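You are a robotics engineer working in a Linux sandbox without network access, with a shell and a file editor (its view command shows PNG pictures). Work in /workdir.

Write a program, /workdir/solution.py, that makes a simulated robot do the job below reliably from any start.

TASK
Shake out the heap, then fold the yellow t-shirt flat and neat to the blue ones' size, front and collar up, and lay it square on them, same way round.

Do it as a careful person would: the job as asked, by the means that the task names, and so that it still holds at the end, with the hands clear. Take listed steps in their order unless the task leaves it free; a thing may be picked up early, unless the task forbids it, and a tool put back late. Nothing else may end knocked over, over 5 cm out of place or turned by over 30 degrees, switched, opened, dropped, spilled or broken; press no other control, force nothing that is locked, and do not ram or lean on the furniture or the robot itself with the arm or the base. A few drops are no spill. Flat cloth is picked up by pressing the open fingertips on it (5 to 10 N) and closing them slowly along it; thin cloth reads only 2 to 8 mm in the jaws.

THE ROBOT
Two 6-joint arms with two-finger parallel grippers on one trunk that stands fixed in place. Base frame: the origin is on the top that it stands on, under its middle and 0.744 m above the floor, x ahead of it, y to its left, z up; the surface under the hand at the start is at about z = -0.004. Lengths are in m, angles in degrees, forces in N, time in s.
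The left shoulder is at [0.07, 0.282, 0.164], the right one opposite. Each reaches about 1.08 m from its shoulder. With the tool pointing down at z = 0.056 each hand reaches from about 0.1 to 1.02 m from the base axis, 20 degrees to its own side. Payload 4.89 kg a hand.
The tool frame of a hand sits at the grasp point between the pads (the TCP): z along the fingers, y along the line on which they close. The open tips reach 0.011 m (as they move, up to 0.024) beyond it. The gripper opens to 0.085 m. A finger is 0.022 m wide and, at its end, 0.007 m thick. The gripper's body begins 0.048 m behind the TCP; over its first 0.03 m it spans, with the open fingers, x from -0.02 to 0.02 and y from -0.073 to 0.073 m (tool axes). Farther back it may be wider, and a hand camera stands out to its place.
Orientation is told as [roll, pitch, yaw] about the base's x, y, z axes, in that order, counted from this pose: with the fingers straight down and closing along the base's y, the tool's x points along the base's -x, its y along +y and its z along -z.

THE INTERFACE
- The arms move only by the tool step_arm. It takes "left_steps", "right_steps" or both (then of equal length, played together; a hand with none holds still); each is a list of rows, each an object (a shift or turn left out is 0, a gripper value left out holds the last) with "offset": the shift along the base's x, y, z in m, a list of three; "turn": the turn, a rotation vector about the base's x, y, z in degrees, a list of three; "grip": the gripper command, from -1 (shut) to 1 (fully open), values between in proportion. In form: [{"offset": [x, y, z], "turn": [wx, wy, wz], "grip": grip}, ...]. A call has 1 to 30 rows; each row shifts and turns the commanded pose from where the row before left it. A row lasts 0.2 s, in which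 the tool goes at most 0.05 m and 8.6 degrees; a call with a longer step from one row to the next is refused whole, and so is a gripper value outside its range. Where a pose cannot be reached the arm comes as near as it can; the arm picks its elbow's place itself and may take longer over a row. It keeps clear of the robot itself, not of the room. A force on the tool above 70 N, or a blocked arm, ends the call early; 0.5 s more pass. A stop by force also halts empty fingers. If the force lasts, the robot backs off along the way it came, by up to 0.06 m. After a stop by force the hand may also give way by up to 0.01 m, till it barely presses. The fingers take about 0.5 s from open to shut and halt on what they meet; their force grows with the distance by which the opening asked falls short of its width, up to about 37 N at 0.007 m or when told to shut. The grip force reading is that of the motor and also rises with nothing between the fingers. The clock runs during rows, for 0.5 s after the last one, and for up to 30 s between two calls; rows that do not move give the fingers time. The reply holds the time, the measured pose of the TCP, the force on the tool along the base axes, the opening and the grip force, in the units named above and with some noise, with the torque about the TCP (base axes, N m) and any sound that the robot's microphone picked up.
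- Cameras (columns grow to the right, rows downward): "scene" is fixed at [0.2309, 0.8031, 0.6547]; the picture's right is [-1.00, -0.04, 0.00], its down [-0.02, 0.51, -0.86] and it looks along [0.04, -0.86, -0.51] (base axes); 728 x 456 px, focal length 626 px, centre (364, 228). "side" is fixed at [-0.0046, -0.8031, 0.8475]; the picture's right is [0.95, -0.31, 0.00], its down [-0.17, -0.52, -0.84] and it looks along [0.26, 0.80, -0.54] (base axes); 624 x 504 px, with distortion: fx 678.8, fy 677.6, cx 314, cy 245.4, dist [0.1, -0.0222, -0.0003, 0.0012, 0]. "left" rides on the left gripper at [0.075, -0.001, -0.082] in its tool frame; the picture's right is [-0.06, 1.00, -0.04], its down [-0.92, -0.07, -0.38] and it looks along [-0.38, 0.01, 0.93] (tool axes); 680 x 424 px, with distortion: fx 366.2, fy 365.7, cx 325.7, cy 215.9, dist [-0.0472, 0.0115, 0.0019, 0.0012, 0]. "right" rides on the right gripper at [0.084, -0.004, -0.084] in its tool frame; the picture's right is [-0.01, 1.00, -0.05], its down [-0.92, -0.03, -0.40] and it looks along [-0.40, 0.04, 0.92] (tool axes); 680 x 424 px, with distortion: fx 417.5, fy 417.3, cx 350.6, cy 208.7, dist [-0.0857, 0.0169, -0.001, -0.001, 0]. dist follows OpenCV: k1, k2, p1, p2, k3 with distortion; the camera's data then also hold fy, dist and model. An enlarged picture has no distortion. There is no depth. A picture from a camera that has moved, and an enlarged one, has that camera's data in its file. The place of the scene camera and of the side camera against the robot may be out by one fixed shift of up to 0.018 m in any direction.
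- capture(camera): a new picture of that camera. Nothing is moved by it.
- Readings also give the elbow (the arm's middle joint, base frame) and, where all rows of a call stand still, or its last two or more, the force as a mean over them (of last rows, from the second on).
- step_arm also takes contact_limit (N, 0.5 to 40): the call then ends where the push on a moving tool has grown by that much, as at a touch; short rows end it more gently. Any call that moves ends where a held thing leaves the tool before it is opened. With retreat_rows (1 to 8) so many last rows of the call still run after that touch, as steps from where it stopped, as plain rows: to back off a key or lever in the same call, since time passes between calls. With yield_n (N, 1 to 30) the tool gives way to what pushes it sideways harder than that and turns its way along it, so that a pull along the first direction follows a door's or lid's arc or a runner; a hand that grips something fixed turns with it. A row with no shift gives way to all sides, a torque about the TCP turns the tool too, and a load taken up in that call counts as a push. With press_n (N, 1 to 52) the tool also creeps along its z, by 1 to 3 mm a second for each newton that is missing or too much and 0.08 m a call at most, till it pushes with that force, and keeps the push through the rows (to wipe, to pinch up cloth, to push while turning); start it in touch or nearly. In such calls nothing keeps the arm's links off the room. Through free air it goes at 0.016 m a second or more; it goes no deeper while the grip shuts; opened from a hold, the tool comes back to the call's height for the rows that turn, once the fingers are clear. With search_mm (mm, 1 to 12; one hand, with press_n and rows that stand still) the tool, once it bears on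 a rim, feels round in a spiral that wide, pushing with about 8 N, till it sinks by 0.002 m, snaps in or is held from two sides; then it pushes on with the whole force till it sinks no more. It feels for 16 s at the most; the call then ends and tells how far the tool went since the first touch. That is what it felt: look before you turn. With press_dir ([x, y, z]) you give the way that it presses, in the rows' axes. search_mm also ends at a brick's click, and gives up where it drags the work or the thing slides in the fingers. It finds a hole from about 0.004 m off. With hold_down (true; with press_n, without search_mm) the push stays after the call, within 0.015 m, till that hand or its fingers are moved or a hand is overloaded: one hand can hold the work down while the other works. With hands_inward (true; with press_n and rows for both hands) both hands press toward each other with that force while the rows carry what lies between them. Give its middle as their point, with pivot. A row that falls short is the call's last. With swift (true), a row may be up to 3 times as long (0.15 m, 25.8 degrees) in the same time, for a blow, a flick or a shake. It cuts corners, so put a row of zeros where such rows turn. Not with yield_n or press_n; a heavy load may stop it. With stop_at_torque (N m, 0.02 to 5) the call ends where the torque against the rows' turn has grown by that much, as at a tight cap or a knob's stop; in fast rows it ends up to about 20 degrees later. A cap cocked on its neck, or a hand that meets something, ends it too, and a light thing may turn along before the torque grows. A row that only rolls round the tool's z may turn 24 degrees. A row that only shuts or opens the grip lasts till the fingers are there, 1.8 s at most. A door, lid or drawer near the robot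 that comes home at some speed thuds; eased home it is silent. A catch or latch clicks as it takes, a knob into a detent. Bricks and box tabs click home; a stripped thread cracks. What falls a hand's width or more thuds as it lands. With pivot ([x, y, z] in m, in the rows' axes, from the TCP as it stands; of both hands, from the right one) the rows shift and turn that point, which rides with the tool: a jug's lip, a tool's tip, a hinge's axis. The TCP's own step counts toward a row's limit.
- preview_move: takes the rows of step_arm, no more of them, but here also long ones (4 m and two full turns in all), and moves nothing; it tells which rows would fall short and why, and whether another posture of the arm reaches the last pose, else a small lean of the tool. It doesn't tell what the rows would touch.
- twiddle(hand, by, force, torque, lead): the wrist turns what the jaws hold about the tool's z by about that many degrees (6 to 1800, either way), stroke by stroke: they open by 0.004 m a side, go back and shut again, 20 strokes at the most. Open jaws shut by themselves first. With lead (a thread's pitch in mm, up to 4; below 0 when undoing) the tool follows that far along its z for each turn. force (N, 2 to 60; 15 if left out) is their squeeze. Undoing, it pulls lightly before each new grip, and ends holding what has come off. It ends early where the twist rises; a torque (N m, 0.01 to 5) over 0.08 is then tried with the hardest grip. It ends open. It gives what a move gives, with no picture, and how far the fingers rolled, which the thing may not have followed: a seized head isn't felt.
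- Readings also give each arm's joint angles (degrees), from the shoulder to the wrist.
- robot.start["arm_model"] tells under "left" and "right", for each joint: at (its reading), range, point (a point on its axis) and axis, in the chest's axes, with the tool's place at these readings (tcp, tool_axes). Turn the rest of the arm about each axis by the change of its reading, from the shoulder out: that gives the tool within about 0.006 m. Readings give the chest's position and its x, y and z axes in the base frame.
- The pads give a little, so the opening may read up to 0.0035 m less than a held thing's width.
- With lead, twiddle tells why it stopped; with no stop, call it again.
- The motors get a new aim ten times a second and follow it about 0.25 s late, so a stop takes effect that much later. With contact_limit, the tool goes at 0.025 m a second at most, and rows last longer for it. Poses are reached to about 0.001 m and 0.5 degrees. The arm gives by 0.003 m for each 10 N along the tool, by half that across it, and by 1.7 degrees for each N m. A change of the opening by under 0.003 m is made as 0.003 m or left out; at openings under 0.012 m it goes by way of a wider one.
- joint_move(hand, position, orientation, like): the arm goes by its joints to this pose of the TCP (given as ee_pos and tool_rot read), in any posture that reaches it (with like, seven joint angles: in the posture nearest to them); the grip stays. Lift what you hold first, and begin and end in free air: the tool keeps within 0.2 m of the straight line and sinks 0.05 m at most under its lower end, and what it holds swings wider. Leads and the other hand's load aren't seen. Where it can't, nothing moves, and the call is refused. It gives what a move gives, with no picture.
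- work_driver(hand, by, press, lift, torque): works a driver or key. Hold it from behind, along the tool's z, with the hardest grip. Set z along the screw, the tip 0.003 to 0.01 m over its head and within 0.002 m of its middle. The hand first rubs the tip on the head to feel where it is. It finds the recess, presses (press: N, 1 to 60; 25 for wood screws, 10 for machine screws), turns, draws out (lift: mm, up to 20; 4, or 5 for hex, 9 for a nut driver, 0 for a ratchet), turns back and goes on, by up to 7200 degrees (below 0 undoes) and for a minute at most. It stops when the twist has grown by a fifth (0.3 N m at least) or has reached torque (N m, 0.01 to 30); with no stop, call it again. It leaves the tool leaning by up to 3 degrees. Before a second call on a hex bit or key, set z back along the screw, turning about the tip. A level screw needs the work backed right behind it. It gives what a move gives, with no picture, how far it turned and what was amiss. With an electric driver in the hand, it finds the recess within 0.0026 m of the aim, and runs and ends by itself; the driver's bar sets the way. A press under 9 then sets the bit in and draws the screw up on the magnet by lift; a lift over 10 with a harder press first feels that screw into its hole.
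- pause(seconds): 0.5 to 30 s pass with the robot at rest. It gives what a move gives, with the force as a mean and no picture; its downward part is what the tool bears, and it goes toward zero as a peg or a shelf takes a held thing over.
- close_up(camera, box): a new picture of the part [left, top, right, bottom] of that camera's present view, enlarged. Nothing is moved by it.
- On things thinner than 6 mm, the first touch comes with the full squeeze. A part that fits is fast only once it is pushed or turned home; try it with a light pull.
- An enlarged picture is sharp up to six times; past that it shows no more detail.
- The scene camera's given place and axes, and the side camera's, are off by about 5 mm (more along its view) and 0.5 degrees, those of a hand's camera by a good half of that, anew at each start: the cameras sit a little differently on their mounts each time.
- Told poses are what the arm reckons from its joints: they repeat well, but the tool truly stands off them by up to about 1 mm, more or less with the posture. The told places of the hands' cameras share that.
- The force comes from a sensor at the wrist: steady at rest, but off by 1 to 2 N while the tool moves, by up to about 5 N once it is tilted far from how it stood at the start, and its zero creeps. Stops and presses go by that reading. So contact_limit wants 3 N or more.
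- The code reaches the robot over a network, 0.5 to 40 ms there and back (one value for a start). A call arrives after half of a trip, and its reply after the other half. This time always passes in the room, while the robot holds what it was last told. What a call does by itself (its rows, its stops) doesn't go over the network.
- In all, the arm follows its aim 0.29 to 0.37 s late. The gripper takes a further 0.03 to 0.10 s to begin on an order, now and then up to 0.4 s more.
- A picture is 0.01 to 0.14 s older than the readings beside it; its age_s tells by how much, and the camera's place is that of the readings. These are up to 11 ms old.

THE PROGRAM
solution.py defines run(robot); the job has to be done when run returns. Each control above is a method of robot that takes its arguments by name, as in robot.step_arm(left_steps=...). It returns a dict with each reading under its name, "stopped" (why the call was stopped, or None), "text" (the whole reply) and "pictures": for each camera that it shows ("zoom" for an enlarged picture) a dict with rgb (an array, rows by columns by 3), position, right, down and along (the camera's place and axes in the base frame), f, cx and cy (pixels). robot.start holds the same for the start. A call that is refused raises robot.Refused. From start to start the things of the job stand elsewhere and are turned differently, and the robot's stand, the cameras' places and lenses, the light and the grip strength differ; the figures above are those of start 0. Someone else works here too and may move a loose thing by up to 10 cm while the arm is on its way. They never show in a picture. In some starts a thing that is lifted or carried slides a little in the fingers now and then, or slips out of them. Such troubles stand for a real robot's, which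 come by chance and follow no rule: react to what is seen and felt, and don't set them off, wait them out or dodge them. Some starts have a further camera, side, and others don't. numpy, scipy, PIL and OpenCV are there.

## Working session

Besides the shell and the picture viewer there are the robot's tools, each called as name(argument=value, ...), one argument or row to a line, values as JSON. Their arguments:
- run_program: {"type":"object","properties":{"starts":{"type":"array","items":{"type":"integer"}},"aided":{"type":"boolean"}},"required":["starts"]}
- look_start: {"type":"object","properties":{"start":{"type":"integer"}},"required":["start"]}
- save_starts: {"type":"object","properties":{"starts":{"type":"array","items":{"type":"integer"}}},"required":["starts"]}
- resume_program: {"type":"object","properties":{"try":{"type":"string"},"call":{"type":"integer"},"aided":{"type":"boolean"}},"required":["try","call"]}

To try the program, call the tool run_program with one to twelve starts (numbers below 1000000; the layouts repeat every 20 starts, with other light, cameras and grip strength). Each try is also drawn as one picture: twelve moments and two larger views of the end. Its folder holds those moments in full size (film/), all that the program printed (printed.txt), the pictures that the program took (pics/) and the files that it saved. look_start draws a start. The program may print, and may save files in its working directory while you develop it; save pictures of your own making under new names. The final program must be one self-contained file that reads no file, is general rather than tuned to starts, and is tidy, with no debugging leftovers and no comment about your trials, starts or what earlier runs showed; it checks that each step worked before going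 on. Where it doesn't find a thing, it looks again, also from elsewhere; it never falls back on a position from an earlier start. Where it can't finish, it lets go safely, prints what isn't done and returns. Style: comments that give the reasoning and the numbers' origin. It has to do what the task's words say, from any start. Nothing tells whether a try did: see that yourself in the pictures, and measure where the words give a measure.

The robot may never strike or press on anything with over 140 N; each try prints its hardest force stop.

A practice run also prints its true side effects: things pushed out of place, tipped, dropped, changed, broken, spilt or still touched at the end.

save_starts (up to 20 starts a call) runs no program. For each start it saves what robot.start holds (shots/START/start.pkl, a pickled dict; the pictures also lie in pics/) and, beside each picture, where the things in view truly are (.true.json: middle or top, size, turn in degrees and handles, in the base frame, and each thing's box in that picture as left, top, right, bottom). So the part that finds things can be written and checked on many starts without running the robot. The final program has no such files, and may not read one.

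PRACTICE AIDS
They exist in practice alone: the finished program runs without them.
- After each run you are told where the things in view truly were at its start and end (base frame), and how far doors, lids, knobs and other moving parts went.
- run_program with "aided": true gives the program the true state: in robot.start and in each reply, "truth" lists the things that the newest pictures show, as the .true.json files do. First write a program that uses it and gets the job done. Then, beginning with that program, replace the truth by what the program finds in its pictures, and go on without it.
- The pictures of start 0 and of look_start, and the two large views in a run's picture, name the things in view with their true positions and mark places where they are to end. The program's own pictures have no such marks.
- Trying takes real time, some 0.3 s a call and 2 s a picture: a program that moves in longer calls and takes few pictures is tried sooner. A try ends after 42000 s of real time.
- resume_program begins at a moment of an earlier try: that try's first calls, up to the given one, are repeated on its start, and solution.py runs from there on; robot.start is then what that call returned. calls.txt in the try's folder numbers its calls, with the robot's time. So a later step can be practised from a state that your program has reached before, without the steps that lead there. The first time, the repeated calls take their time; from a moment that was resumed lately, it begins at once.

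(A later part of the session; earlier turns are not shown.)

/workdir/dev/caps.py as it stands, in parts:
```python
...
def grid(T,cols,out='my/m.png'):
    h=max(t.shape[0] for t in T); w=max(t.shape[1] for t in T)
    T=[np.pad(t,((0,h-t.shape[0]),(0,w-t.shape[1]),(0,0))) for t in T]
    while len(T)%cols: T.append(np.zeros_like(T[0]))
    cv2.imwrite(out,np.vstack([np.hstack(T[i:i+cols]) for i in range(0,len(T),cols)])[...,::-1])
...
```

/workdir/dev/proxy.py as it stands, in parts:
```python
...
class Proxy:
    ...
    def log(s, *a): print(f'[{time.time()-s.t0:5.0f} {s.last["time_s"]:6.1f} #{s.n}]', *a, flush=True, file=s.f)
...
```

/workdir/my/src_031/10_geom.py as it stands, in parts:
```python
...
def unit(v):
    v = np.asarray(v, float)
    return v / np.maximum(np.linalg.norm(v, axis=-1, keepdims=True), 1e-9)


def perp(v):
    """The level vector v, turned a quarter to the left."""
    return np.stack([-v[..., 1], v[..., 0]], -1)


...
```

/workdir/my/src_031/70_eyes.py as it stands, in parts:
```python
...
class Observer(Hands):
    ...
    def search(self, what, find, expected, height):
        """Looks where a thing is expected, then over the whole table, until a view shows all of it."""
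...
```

View /workdir/my/m.png

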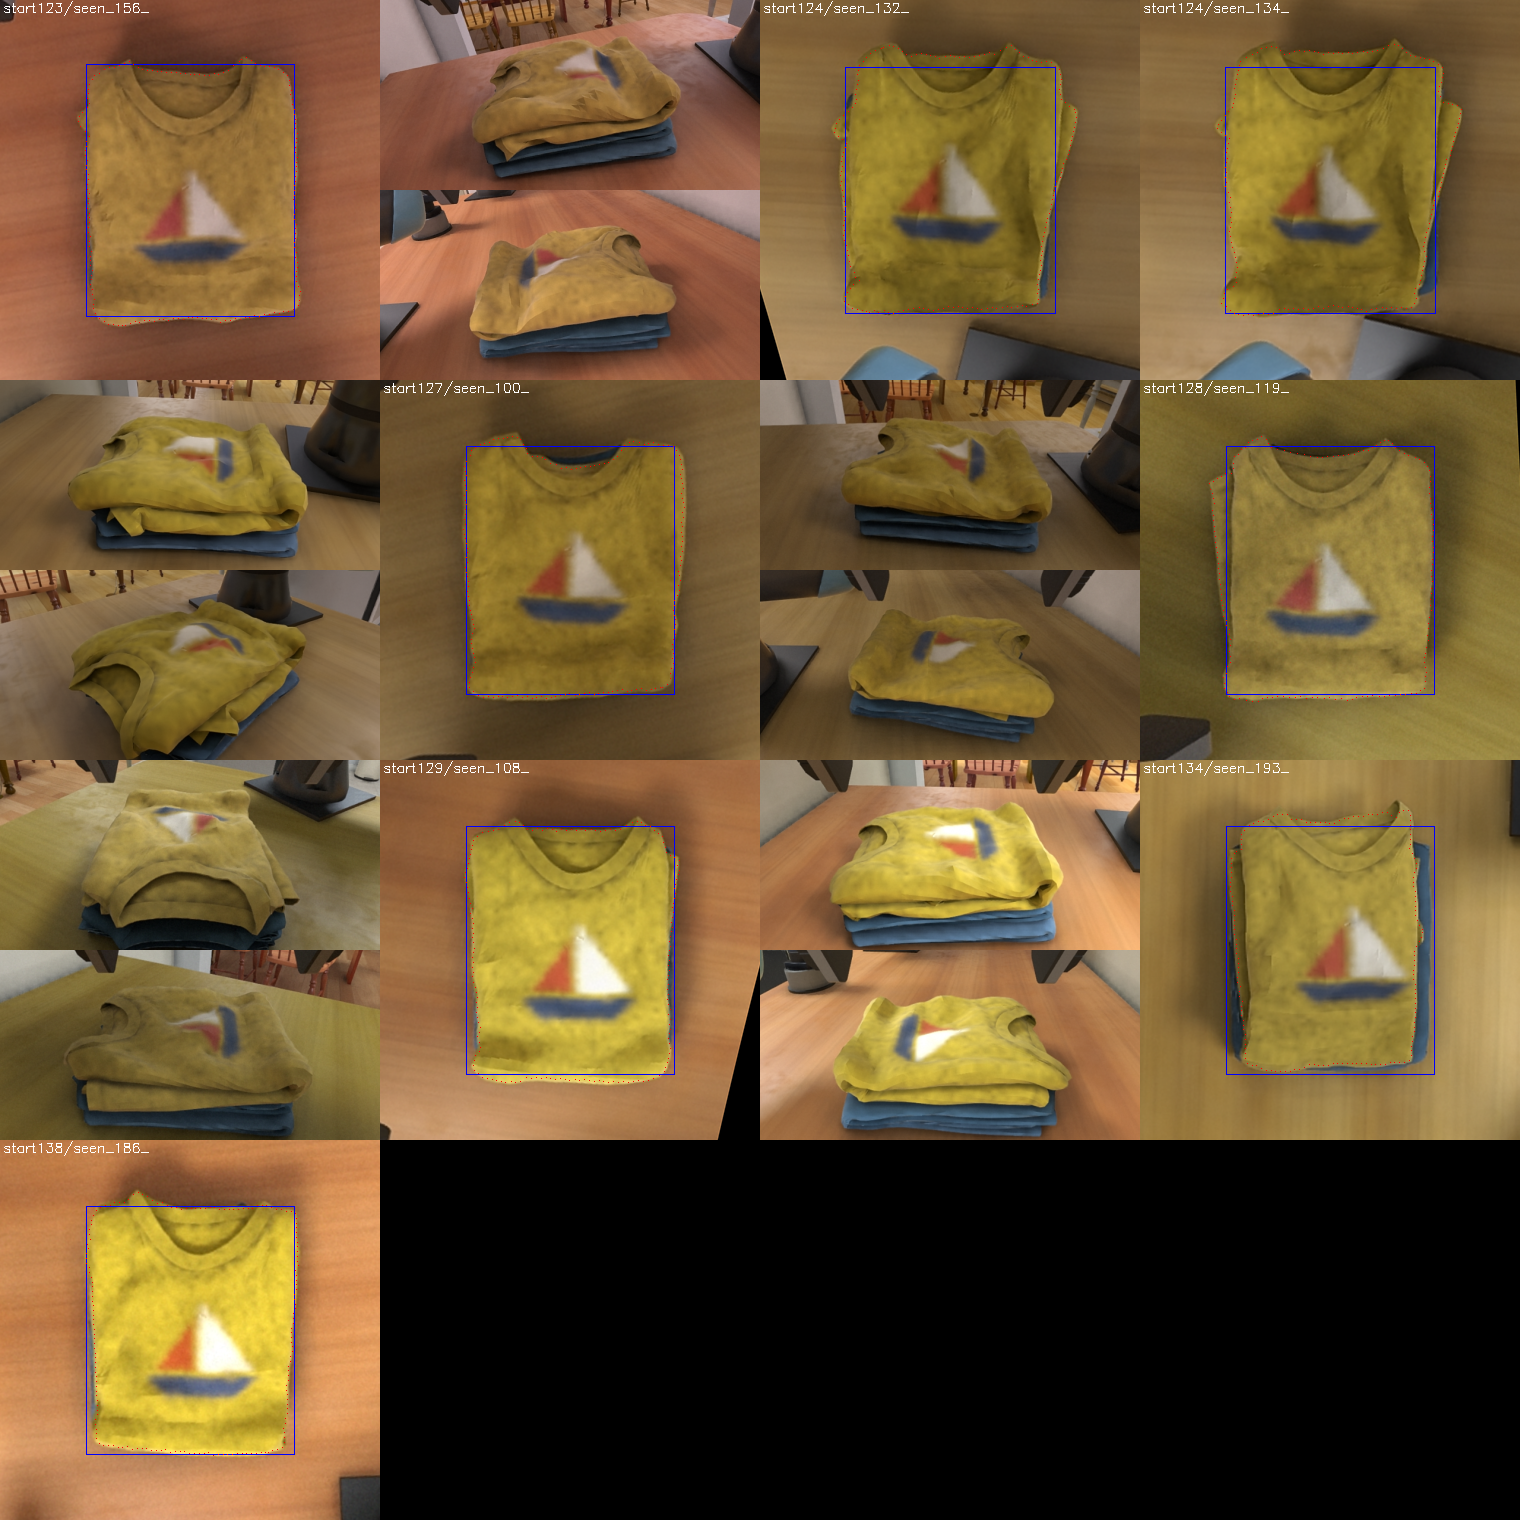

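```bash
cd /workdir && cat > /tmp/t.py <<'E'
exec(open('/workdir/dev/seen.py').read().split("if __name__")[0])
T=[]
for s in (123,124,127,128,129):
    A=sorted(glob.glob(f'runs/031_start{s}/cap_*obl.pkl')); B=sorted(glob.glob(f'runs/031_start{s}/cap_*obp.pkl'))
    for a,b in zip(A,B): T+=[np.ascontiguousarray(pickle.load(open(x,'rb'))['pic']['rgb'][::-1,::-1][130:,100:-100]) for x in (a,b)]
grid(T,4)
E
python3 /tmp/t.py; for s in 123 124 128 138; do echo == $s; sed -n '/>> fold/,/>> stack/p' runs/031_start$s/log.txt | grep -B2 "== pinch" | grep -v "^--" | tail -n +7 | cut -c1-170; done; tail -22 runs/031_start139/log.txt | cut -c1-200
```

```text
== 123
[ 1416  279.2 #124]   4r l:[0.3255,0.2432,0.0252] F[0.6,-0.4,-0.5] o52.7 r:[0.1977,0.1955,0.0251] F[-0.5,-0.6,0.2] o46.8
[ 1421  280.1 #125]   1r l:[0.3315,0.2403,0.0716] F[0.1,0.1,-0.6] o52.7 r:[0.1943,0.1881,0.0708] F[-0.3,0.0,0.0] o46.8
[ 1421  280.1 #125] == pinch False cpu 0.0
[ 1471  291.1 #131]   4r l:[0.3241,0.245,0.0206] F[-0.1,-0.4,0.3] o48.1 r:[0.1969,0.1919,0.0257] F[-0.6,-0.1,0.0] o42.8
[ 1477  292.1 #132]   1r l:[0.3282,0.2465,0.0667] F[-0.5,-0.3,-0.9] o48.1 r:[0.1939,0.1849,0.0708] F[-0.2,0.5,-0.3] o42.8
[ 1477  292.1 #132] == pinch False cpu 0.0
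[ 1487  298.9 #136]   3r l:[0.324,0.244,0.0187] F[-0.9,-1.0,4.9] o45.1 r:[0.1981,0.1909,0.0238] F[-0.7,-0.6,4.3] o42.4
[ 1507  300.6 #137]   5r l:[0.3309,0.2243,0.0224] F[-0.3,0.3,-0.2] o4.0 r:[0.2049,0.1727,0.0231] F[-0.3,0.6,0.2] o2.3
[ 1507  300.6 #137] == pinch True cpu 0.0
== 124
[ 1388  229.1 #109]   4r l:[0.1212,0.2237,0.0263] F[1.0,1.2,-1.0] o43.7 r:[0.2356,0.2973,0.0201] F[0.5,-0.8,-0.4] o50.7
[ 1393  229.9 #110]   1r l:[0.11,0.2134,0.0675] F[0.2,1.3,-1.2] o43.7 r:[0.2442,0.3021,0.0662] F[0.3,-0.4,-0.6] o50.7
[ 1393  229.9 #110] == pinch False cpu 0.1
[ 1412  240.3 #114]   3r l:[0.1219,0.2244,0.0238] F[0.5,0.5,4.9] o41.2 r:[0.2382,0.2957,0.0187] F[-1.0,-1.1,4.4] o47.6
[ 1430  241.9 #115]   5r l:[0.1307,0.2077,0.0232] F[0.6,1.6,-0.4] o2.5 r:[0.2487,0.2772,0.023] F[-0.2,0.0,0.0] o4.5
[ 1430  241.9 #115] == pinch True cpu 0.2
== 128
[ 1119  204.3 #89]   4r l:[0.292,0.2277,0.0228] F[0.1,-1.5,0.7] o52.8 r:[0.1685,0.1782,0.0201] F[0.5,-1.1,0.7] o42.4
[ 1126  206.2 #90]   1r l:[0.2998,0.2251,0.0691] F[0.3,-1.1,0.0] o52.8 r:[0.1632,0.1763,0.0654] F[0.4,-0.4,-0.3] o42.0
[ 1126  206.2 #90] == pinch False cpu 0.0
[ 1191  217.0 #96]   4r l:[0.2898,0.2223,0.0236] F[1.3,-1.1,1.0] o43.2 r:[0.1652,0.174,0.0201] F[0.1,-0.3,0.2] o40.0
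[ 1198  217.9 #97]   1r l:[0.2965,0.2197,0.0687] F[0.3,-0.5,0.2] o42.8 r:[0.161,0.1713,0.0657] F[0.5,-0.3,-0.5] o39.6
[ 1198  217.9 #97] == pinch False cpu 0.1
[ 1211  225.0 #101]   3r l:[0.2901,0.2228,0.0216] F[-0.4,-2.0,6.4] o45.2 r:[0.1675,0.172,0.0185] F[0.0,-1.7,8.4] o40.0
[ 1246  227.4 #102]   5r l:[0.2975,0.2047,0.0215] F[0.2,-0.4,0.8] o2.0 r:[0.174,0.1549,0.0213] F[0.1,0.2,2.3] o4.0
[ 1246  227.4 #102] == pinch True cpu 0.0
== 138
[ 1953  353.6 #163]   4r l:[0.4169,0.3965,0.0218] F[0.0,-1.6,1.7] o50.8 r:[0.5369,0.3584,0.0276] F[0.3,-0.7,0.0] o46.8
[ 1958  354.6 #164]   1r l:[0.4117,0.3979,0.0672] F[-0.1,-0.5,-0.6] o50.5 r:[0.5403,0.3519,0.0737] F[0.1,0.8,-0.7] o46.8
[ 1958  354.6 #164] == pinch False cpu 0.0
[ 1968  362.4 #168]   3r l:[0.4178,0.3943,0.0214] F[-0.8,-2.4,8.1] o48.4 r:[0.5385,0.361,0.0257] F[0.0,0.5,1.9] o50.8
[ 1984  364.1 #169]   5r l:[0.4133,0.3749,0.0246] F[0.2,0.4,5.3] o4.3 r:[0.5324,0.3384,0.0252] F[-0.1,1.0,0.4] o3.7
[ 1984  364.1 #169] == pinch True cpu 0.0
[ 1679  269.1 #128] == stack None cpu 0.3
[ 1692  279.1 #129]   17r swift=True l:[0.0601,0.1207,0.5512] F[-0.6,0.3,0.5] o59.9 r:[0.2701,-0.0699,0.1909] F[1.3,-0.2,1.6] o85.1
[ 1693  279.1 #130]   cap right obl [[0.331, -0.184, 0.032], [0.312, -0.24, 0.042], [0.264, -0.131, 0.044], [0.252, -0.241, 0.045]] [0.349, -0.215, 0.032] 0.25 0.067
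[ 1694  281.0 #131]   6r swift=True l:[0.0602,0.1208,0.5511] F[-0.5,0.4,0.4] o59.9 r:[0.1161,-0.1555,0.1911] F[-0.5,-1.3,0.4] o85.1
[ 1695  281.0 #132]   cap right obl [[0.331, -0.184, 0.032], [0.312, -0.24, 0.042], [0.264, -0.131, 0.044], [0.252, -0.241, 0.045]] [0.349, -0.215, 0.032] 0.25 0.067
[ 1698  281.0 #132] EXC Traceback (most recent call last):
  File "solution.py", line 1798, in run
    if 'dev_run' not in G and 'oblique' in G: oblique(state['self'], robot, state['self'].pile.middle, 0.04, 'obl')
                                              ~~~~~~~^^^^^^^^^^^^^^^^^^^^^^^^^^^^^^^^^^^^^^^^^^^^^^^^^^^^^^^^^^^^^^
  File "solution.py", line 1837, in oblique
    robot.tag = 'pat'; b.stroke(track + track[-1:])
                       ~~~~~~~~^^^^^^^^^^^^^^^^^^^^
  File "solution.py", line 1075, in stroke
    self.travel(plan.stances[0], 0.09, {plan.hands[0]: RELEASE})
    ~~~~~~~~~~~^^^^^^^^^^^^^^^^^^^^^^^^^^^^^^^^^^^^^^^^^^^^^^^^^
  File "solution.py", line 1029, in travel
    route = find_route(self.room, self.stance, goal, self.room.table_z + floor)
  File "solution.py", line 779, in find_route
    raise Failed("the arms have no free way to their next place")
<run_path>.Failed: the arms have no free way to their next place

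[ 1698  281.0 #132] END
```

View /workdir/my/m.png

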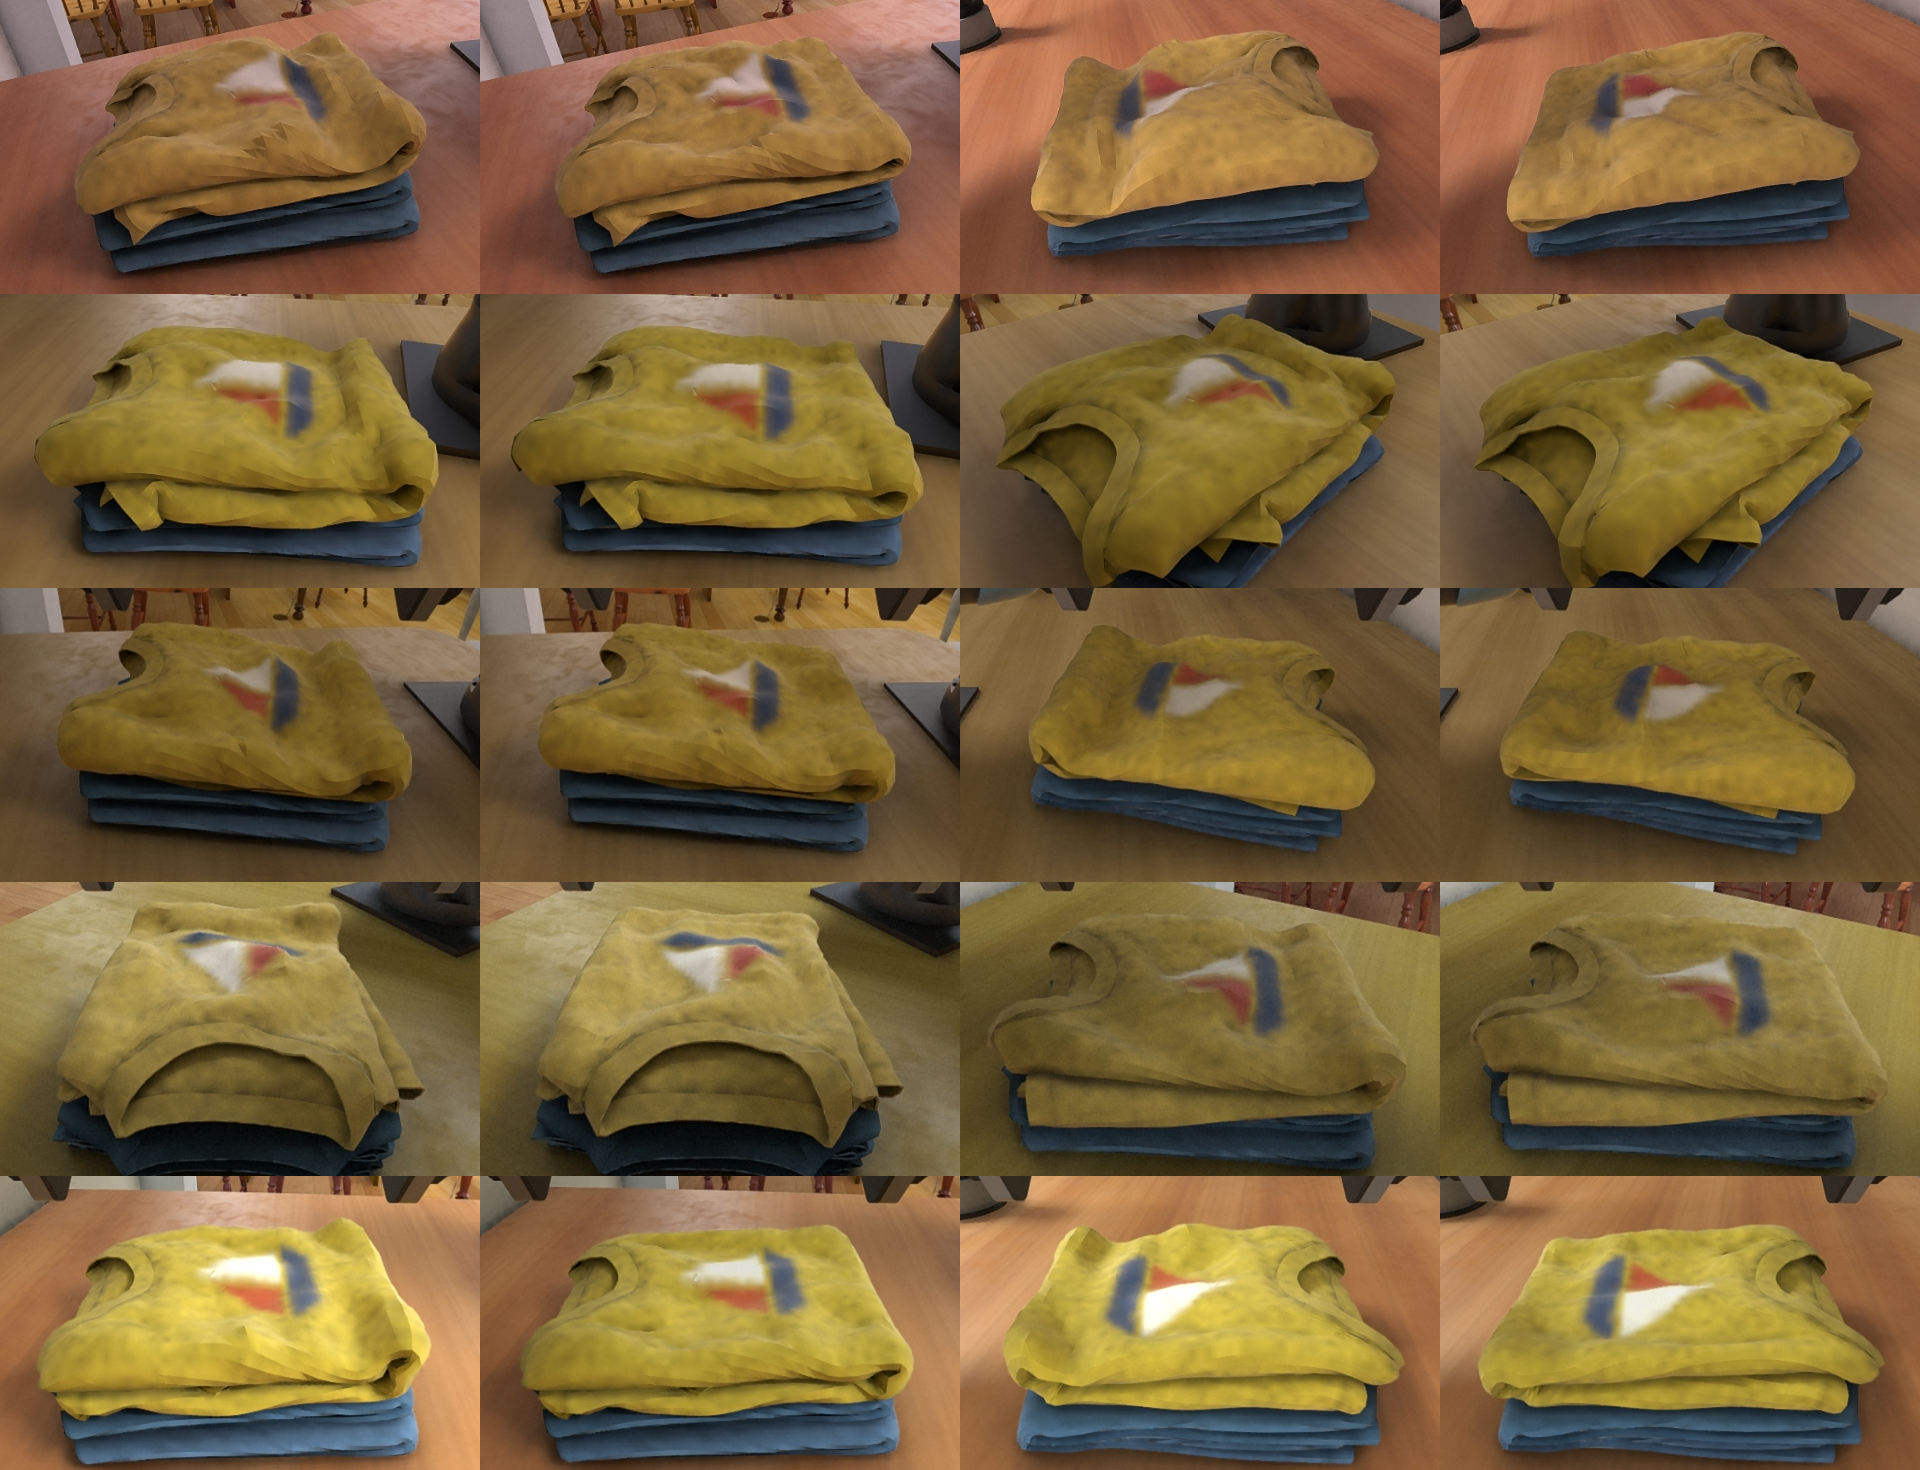

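```bash
cd /workdir && cat > dev/t50.py <<'E'
# pinches: lean, force, opening
exec(open('/workdir/dev/lib.py').read())
rows=[]
for run in sorted(sys.argv[2:]):
    calls=[]; tag=''
    for l in open(run+'/log.txt'):
        if '>>' in l: tag=l.split('>>')[1].split()[0]
        H=re.findall(r'([lr]):(\[[^\]]*\]) F(\[[^\]]*\]) o([\d.]+)',l)
        if H: calls.append((l.split(']')[1].split()[0],[(np.array(eval(p)),np.array(eval(F)),float(o)) for h,p,F,o in H],tag,int(re.search(r'#(\d+)',l)[1])))
    for i,c in enumerate(calls):
        act=[k for k in (0,1) if i and calls[i-1][1][k][2]>35 and c[1][k][2]<15 and c[1][k][0][2]<0.08]
        if not act: continue
        j=i-1
        while calls[j][1][act[0]][0][2]<calls[i-1][1][act[0]][0][2]+0.02: j-=1
        d=np.linalg.norm(c[1][0][0]-c[1][1][0]); kind=c[2] if c[2]!='fold' else 'half' if d<0.2 else 'side'
        for k in act:
            ab,at,sh=calls[j][1][k],calls[i-1][1][k],c[1][k]; out=unit(at[0][:2]-sh[0][:2]); lean=np.degrees(np.arcsin(np.clip((ab[0][:2]-at[0][:2])/0.03,-1,1)))
            away=perp(out)*np.sign(perp(out)@(sh[0][:2]-c[1][1-k][0][:2]))
            rows.append((kind,run[5:],c[3],'lr'[k],round(lean@away),round(lean@out),round(at[1][2]-ab[1][2],1),round(sh[1][2]-ab[1][2],1),at[2],sh[2]))
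pickle.dump(rows,open('/tmp/pinches.pkl','wb'))
for r in sorted([r for r in rows if r[0]==sys.argv[1]],key=lambda r:r[-1]): print(*r[1:4],'side',r[4],'out',r[5],'F',r[6],r[7],'wide',r[8],'->',r[9])
E
python3 dev/t50.py half runs/023_* runs/03[01]_*
```

```text
023_start84 85 l side 45 out 0 F -0.9 -0.3 wide 50.4 -> 0.0
023_start84 92 l side 43 out 3 F 3.1 -0.3 wide 42.0 -> 0.0
023_start84 99 l side 46 out 1 F 4.1 0.0 wide 41.6 -> 0.0
023_start82 76 r side 9 out 0 F 3.3 0.7 wide 48.4 -> 1.6
031_start128 88 l side 9 out -9 F 4.5 1.3 wide 53.6 -> 1.6
030_start104 83 r side 17 out 2 F 9.1 2.6 wide 41.6 -> 1.7
031_start138 162 r side 8 out -10 F 2.2 1.3 wide 47.7 -> 1.9
031_start124 108 l side 29 out -8 F 8.2 0.8 wide 44.0 -> 2.0
031_start128 95 l side 9 out -7 F 5.4 0.0 wide 43.6 -> 2.0
031_start128 102 l side 9 out -8 F 5.6 0.0 wide 45.2 -> 2.0
023_start82 76 l side 11 out 0 F 2.4 1.1 wide 49.9 -> 2.1
031_start123 123 l side 10 out -9 F 4.2 2.1 wide 54.0 -> 2.1
031_start123 123 r side 11 out -11 F 4.7 0.8 wide 47.7 -> 2.1
031_start123 130 r side 11 out -10 F 3.8 -0.3 wide 43.7 -> 2.1
030_start103 148 l side 1 out 0 F 4.8 1.5 wide 48.8 -> 2.3
030_start103 148 r side 10 out 1 F 4.5 0.8 wide 48.8 -> 2.3
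031_start123 137 r side 11 out -10 F 4.5 0.4 wide 42.4 -> 2.3
031_start139 113 r side 10 out -11 F 5.8 1.7 wide 40.0 -> 2.3
023_start83 85 r side 11 out -1 F 2.8 0.8 wide 48.3 -> 2.4
030_start110 89 l side 11 out -1 F 2.9 0.0 wide 50.0 -> 2.4
030_start105 97 r side 19 out -1 F 4.1 1.3 wide 45.7 -> 2.5
031_start124 115 l side 31 out -11 F 5.8 0.5 wide 41.2 -> 2.5
023_start87 74 l side 11 out -1 F 1.9 0.5 wide 46.7 -> 2.6
030_start104 90 r side 18 out 2 F 9.9 3.4 wide 41.6 -> 2.6
023_start89 146 l side 10 out -1 F 1.8 0.6 wide 50.4 -> 2.7
030_start112 99 l side 1 out 0 F 6.0 4.0 wide 50.0 -> 2.7
023_start92 79 l side 18 out 8 F 0.5 -0.5 wide 50.4 -> 2.8
030_start106 81 r side -1 out 0 F 7.6 3.7 wide 47.6 -> 2.8
023_start82 83 l side 20 out 0 F 6.0 -0.2 wide 40.3 -> 2.9
023_start82 167 l side 0 out -1 F 4.7 3.5 wide 53.3 -> 2.9
023_start96 72 r side 0 out -1 F 6.4 4.2 wide 49.2 -> 2.9
023_start80 157 l side 1 out 0 F 11.0 5.7 wide 49.2 -> 3.0
023_start94 85 l side 10 out 17 F 0.1 0.0 wide 44.9 -> 3.1
031_start138 162 l side 11 out 0 F 10.5 6.0 wide 51.2 -> 3.1
023_start83 85 l side 0 out 1 F 4.2 4.2 wide 53.7 -> 3.2
023_start99 94 r side 0 out -1 F 7.9 2.3 wide 40.8 -> 3.2
030_start106 81 l side 11 out 0 F 7.4 3.9 wide 52.2 -> 3.2
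030_start112 99 r side 10 out 1 F 3.6 3.3 wide 52.7 -> 3.2
030_start116 160 l side 1 out -1 F 3.9 1.4 wide 53.2 -> 3.2
031_start128 95 r side 9 out -1 F 7.6 0.8 wide 39.6 -> 3.2
031_start127 83 r side 10 out 2 F 7.5 1.2 wide 40.3 -> 3.4
023_start83 158 r side 10 out 0 F 3.3 1.2 wide 51.6 -> 3.5
030_start101 148 r side 19 out 1 F 2.7 0.7 wide 51.3 -> 3.5
023_start81 123 l side -8 out 0 F 2.9 1.6 wide 51.6 -> 3.6
023_start82 83 r side 10 out -1 F 4.6 0.7 wide 40.3 -> 3.6
023_start92 79 r side 1 out 0 F 7.1 2.9 wide 47.2 -> 3.6
030_start104 90 l side -1 out -2 F 8.5 4.1 wide 46.5 -> 3.6
030_start105 97 l side -1 out 0 F 4.0 3.2 wide 55.4 -> 3.6
030_start110 89 r side 0 out 0 F 5.5 0.5 wide 44.8 -> 3.6
030_start111 91 l side 1 out -1 F 7.9 2.7 wide 40.8 -> 3.6
031_start123 130 l side 10 out 0 F 4.7 1.2 wide 48.1 -> 3.6
031_start124 108 r side 18 out 0 F 3.9 2.0 wide 51.2 -> 3.6
031_start128 88 r side 11 out -1 F 6.6 1.8 wide 43.2 -> 3.6
023_start80 157 r side 10 out 0 F 7.2 3.1 wide 43.7 -> 3.7
031_start134 90 r side -2 out -3 F 5.7 2.8 wide 50.3 -> 3.7
031_start138 169 r side 10 out -10 F 2.2 0.7 wide 50.8 -> 3.7
023_start81 123 r side 33 out 1 F 4.0 0.8 wide 48.8 -> 4.0
023_start84 92 r side 0 out 0 F 8.4 4.4 wide 44.4 -> 4.0
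023_start89 72 l side 1 out -2 F 3.5 3.4 wide 53.2 -> 4.0
023_start89 72 r side 8 out 0 F 6.8 2.8 wide 44.4 -> 4.0
023_start99 94 l side 18 out 9 F 0.1 2.0 wide 53.6 -> 4.0
030_start116 160 r side 8 out -1 F 2.9 0.6 wide 47.2 -> 4.0
031_start123 137 l side 10 out 0 F 5.6 0.5 wide 45.1 -> 4.0
031_start128 102 r side 11 out -1 F 8.3 2.2 wide 40.0 -> 4.0
023_start96 72 l side 16 out 10 F -0.4 -0.3 wide 51.1 -> 4.1
030_start108 88 r side 11 out 0 F 3.7 1.8 wide 52.4 -> 4.1
031_start134 90 l side 19 out 10 F 2.3 0.6 wide 48.3 -> 4.1
031_start134 176 r side 10 out 0 F 6.0 1.4 wide 44.5 -> 4.1
031_start127 83 l side 10 out -1 F 2.9 1.4 wide 52.4 -> 4.2
031_start138 169 l side 11 out 1 F 8.2 5.4 wide 48.4 -> 4.3
023_start80 94 l side 0 out 0 F 5.5 3.4 wide 54.4 -> 4.4
023_start84 85 r side 0 out 1 F 6.5 5.6 wide 50.4 -> 4.4
023_start84 99 r side -1 out -1 F 6.6 3.9 wide 46.0 -> 4.4
030_start115 87 r side 10 out -1 F 2.7 1.7 wide 52.0 -> 4.4
031_start134 176 l side 10 out 18 F 2.6 3.5 wide 47.3 -> 4.4
031_start124 115 r side 18 out 0 F 4.6 0.2 wide 47.6 -> 4.5
023_start82 167 r side 20 out 0 F 4.8 0.7 wide 48.9 -> 4.7
023_start87 74 r side 0 out 0 F 4.2 2.3 wide 51.5 -> 4.8
030_start101 148 l side 2 out 1 F 8.9 5.0 wide 51.3 -> 4.9
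030_start104 83 l side 1 out -1 F 5.7 3.6 wide 52.8 -> 5.0
023_start83 158 l side 0 out 1 F 4.1 0.9 wide 48.9 -> 5.1
030_start108 88 l side 10 out -1 F 3.1 0.9 wide 47.6 -> 5.1
023_start89 146 r side 0 out 0 F 6.4 4.2 wide 48.8 -> 5.2
030_start111 91 r side 10 out 1 F 5.9 4.5 wide 53.2 -> 5.2
031_start139 113 l side 0 out 10 F 1.2 6.8 wide 52.4 -> 5.2
023_start94 85 r side 0 out -1 F 5.6 2.4 wide 50.4 -> 5.5
031_start129 91 l side 12 out 0 F 4.9 1.1 wide 48.7 -> 5.5
023_start80 94 r side 10 out -1 F 8.8 4.9 wide 46.2 -> 5.9
030_start115 87 l side 0 out -1 F 5.0 3.9 wide 49.6 -> 6.0
031_start129 91 r side 9 out 0 F 3.5 2.3 wide 48.7 -> 6.0
```

```bash
cd /workdir && wc -l src/*.py && cat src/00_head.py src/10_geom.py src/20_arm.py
```

```text
   26 src/00_head.py
   49 src/10_geom.py
   79 src/20_arm.py
  142 src/30_camera.py
   24 src/40_table.py
   45 src/42_pile.py
   78 src/44_shirt.py
   46 src/45_room.py
   95 src/46_shape.py
   72 src/47_checks.py
  129 src/50_motion.py
  152 src/55_plan.py
   74 src/57_look.py
  100 src/60_hands.py
  116 src/65_tracks.py
  101 src/67_places.py
  126 src/70_eyes.py
  251 src/80_job.py
 1705 total
"""Shake out the yellow t-shirt, fold it to the size of the blue ones and lay it on them."""
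import collections
import contextlib
import functools
import itertools
import math

import cv2
import numpy as np
from scipy import ndimage, optimize
from scipy.spatial.transform import Rotation

HANDS = ("left", "right")
OTHER = {"left": "right", "right": "left"}
UP = np.array([0.0, 0.0, 1.0])
RANDOM = np.random.default_rng(0)


class Failed(Exception):
    """A step did not work; the caller looks again and decides how to go on."""


class Missed(Exception):
    """A pinch caught nothing, and has left the shirt as it was."""


# ---------------------------------------------------------------------------- geometry
# A pose is [x, y, z, yaw, lean_x, lean_y]: the tool points down, is turned by yaw about the
# vertical, and then its wrist leans toward the level vector (lean_x, lean_y), in degrees.
# Poses blend linearly, and the yaw is never wrapped, so the wrist stays inside its range.

def unit(v):
    v = np.asarray(v, float)
    return v / np.maximum(np.linalg.norm(v, axis=-1, keepdims=True), 1e-9)


def perp(v):
    """The level vector v, turned a quarter to the left."""
    return np.stack([-v[..., 1], v[..., 0]], -1)


def heading(v):
    return math.degrees(math.atan2(v[1], v[0]))


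def direction(degrees):
    a = np.radians(degrees)
    return np.stack([np.cos(a), np.sin(a)], -1)


def wrap(degrees, period=360.0):
    return (degrees + period / 2) % period - period / 2


def placed(points, origin, along):
    """Base-frame places of points that are given along a direction and to the left of it."""
    return origin + np.asarray(points, float) @ [along, perp(along)]


def pose(xy, z, yaw=0.0, lean=(0.0, 0.0)):
    return np.array([xy[0], xy[1], z, yaw, lean[0], lean[1]], float)


def tool_axes(poses):
    """The tool's x, y and z axes as the columns of a matrix, for each pose."""
    poses = np.asarray(poses, float)
    lean = np.radians(np.linalg.norm(poses[..., 4:], axis=-1, keepdims=True))
    wrist = np.concatenate([np.sin(lean) * unit(poses[..., 4:]), np.cos(lean)], -1)
    axes = np.zeros((*poses.shape[:-1], 3, 3))
    axes[..., :2, 0], axes[..., :2, 1], axes[..., 2, 2] = -direction(poses[..., 3]), direction(poses[..., 3] + 90), 1
    # Leaning is the same as mirroring in the level plane, and then in the one that leans half as far.
    normal = unit(wrist + UP)[..., None]
    return axes - 2 * normal * (np.swapaxes(normal, -1, -2) @ axes)


# ---------------------------------------------------------------------------- the robot's body
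# Link lengths are those of robot.start["arm_model"]; the two arms mirror each other.
SIDE = {"left": 1.0, "right": -1.0}
BASE = {"left": np.array([0.06, 0.42, 0.164]), "right": np.array([0.06, -0.42, 0.164])}
UPPER_ARM, FOREARM, WRIST, HAND_LENGTH = 0.425, 0.392, 0.1, 0.242
INSET_UPPER, INSET_FORE, INSET_WRIST = 0.138, 0.007, 0.134  # links' offsets toward the middle
FULL_OPEN = 0.085

# Each arm is a chain of balls: base, shoulder, upper arm, elbow, forearm, wrist, hand, the
# fingers' links, the camera, the cable box and the fingertips. The radii are the housings' half widths.
BALL_RADII = np.array([0.075, 0.066] + [0.066] * 2 + [0.055] * 5 + [0.062] * 3 + [0.044] * 5
                      + [0.046] * 6 + [0.043] * 3 + [0.026] * 2 + [0.026, 0.024] + [0.012] * 2)
# Its own parts the robot keeps farther apart than that, as preview_move tells: most at the big joints.
KEEP_OUT = BALL_RADII + ([0.03] + [0.04] * 4 + [0.03, 0.022, 0.028] + [0.04] * 4 + [0.016] * 7
                         + [0.008] * 11 + [0.024] * 2)
ROOT, MOVING, FRONT = slice(0, 7), slice(4, None), slice(17, None)
# The camera mast between the arms: foot, bracket, and a pole that leans back by 13 degrees.
MAST = np.array([[0, 0, 0.03], [0.05, 0, 0.1], [-0.01, 0, 0.1], [-0.07, 0, 0.1]]
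                + [[-0.23 * (z - 0.1), 0, z] for z in np.arange(0.16, 0.9, 0.06)])
MAST_RADII = np.array([0.055] + [0.036] * 3 + [0.028] * (len(MAST) - 4))


def tip_reach(opening):
    """How far the fingertips stand beyond the TCP: 11 mm open and 24 mm shut, along the arc
    of the fingers' 57 mm links."""
    return math.sqrt(0.0571 ** 2 - (opening / 2 - 0.0054) ** 2) - 0.0324


def arm_balls(hand, poses):
    """Inverse kinematics, elbow up. Gives the balls' centres for each pose, and the slack to the
    arm's reach and joint ranges in m (2 mm count for a degree); below 0 it can't be reached."""
    poses = np.atleast_2d(poses)
    tcp, (tool_x, tool_y, tool_z) = poses[:, :3], np.moveaxis(tool_axes(poses), -1, 0)
    base, side = BASE[hand] + 0 * tcp, SIDE[hand]
    wrist3 = tcp - HAND_LENGTH * tool_z
    away = (wrist3 - base).T
    radius = np.maximum(np.hypot(away[0], away[1]), INSET_WRIST)
    swing = np.arctan2(away[1], away[0]) + side * np.arcsin(INSET_WRIST / radius)
    ahead = np.stack([np.cos(swing), np.sin(swing), 0 * swing], 1)
    inward = side * ahead[:, [1, 0, 2]] * [1, -1, 0]
    wrist_axis = side * unit(np.cross(inward, tool_z))
    wrist2 = wrist3 - WRIST * wrist_axis
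    out, up = np.vecdot(wrist2 - base, ahead), wrist2[:, 2] - base[:, 2]
    span = np.hypot(out, up)
    cosine = (UPPER_ARM ** 2 + span ** 2 - FOREARM ** 2) / (2 * UPPER_ARM * span)
    lift = (np.arctan2(out, up) - np.arccos(np.clip(cosine, -1, 1)))[:, None]
    elbow = base + UPPER_ARM * (np.sin(lift) * ahead + np.cos(lift) * UP)
    wrist1 = wrist2 - INSET_WRIST * inward
    roll = np.degrees(np.arctan2(-np.vecdot(tool_y, wrist_axis), -np.vecdot(tool_x, wrist_axis)))
    plain_roll = poses[:, 3] - np.degrees(swing)
    roll = plain_roll + wrap(roll - plain_roll)
    slack = np.min([0.805 - span, span - 0.15, radius - 0.16, (172 - np.abs(roll)) * 0.002,
                    (150 - np.abs(np.degrees(swing))) * 0.002, (0.9 - np.abs(np.vecdot(tool_z, inward))) * 0.2], axis=0)
    # Each row of balls: where it starts, its direction, and how far along that they lie.
    rows = [(base, UP + 0 * tcp, [-0.11, 0]), (base, inward, [0.08, 0.145]),
            (base + INSET_UPPER * inward, elbow - base, np.arange(1, 6) / 6), (elbow, inward, [0.145, 0.08, 0.02]),
            (elbow + INSET_FORE * inward, wrist1 - elbow, np.arange(1, 6) / 6), (wrist1, inward, [-0.01, 0.06]),
            (wrist2, wrist_axis, [-0.015, 0.04]), (wrist3, tool_z, [-0.015, 0.035, 0.08, 0.12, 0.16]),
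            (tcp - 0.05 * tool_z, tool_y, [-0.04, 0.04]), (tcp - 0.098 * tool_z, tool_x, [0.086]),
            (tcp - 0.11 * tool_z, tool_x, [-0.045]), (tcp, tool_y, [-0.035, 0.035])]
    balls = np.concatenate([start + np.reshape(steps, (-1, 1, 1)) * along for start, along, steps in rows])
    return balls.swapaxes(0, 1), slack


def ball_gap(a, a_radii, b, b_radii):
    """The smallest gap between two sets of balls, for each pose. For a distance d and summed radii
    r it takes (d * d - r * r) / 2r, which is one matrix product, and is true for small gaps."""
    one, other = np.ones((*a.shape[:-1], 6), np.float32), np.ones((*b.shape[:-1], 6), np.float32)
    one[..., :3], one[..., 3], one[..., 4] = a, a_radii, np.vecdot(a, a) - a_radii ** 2
    other[..., :3], other[..., 3], other[..., 5] = -2 * b, -2 * b_radii, np.vecdot(b, b) - b_radii ** 2
    gaps = one @ np.ascontiguousarray(np.swapaxes(other, -1, -2))
    gaps *= np.float32(0.5 / (a_radii[:, None] + b_radii))
    return gaps.min((-1, -2))


def arms_gap(one, other):
    return ball_gap(one, KEEP_OUT, other, KEEP_OUT)
```

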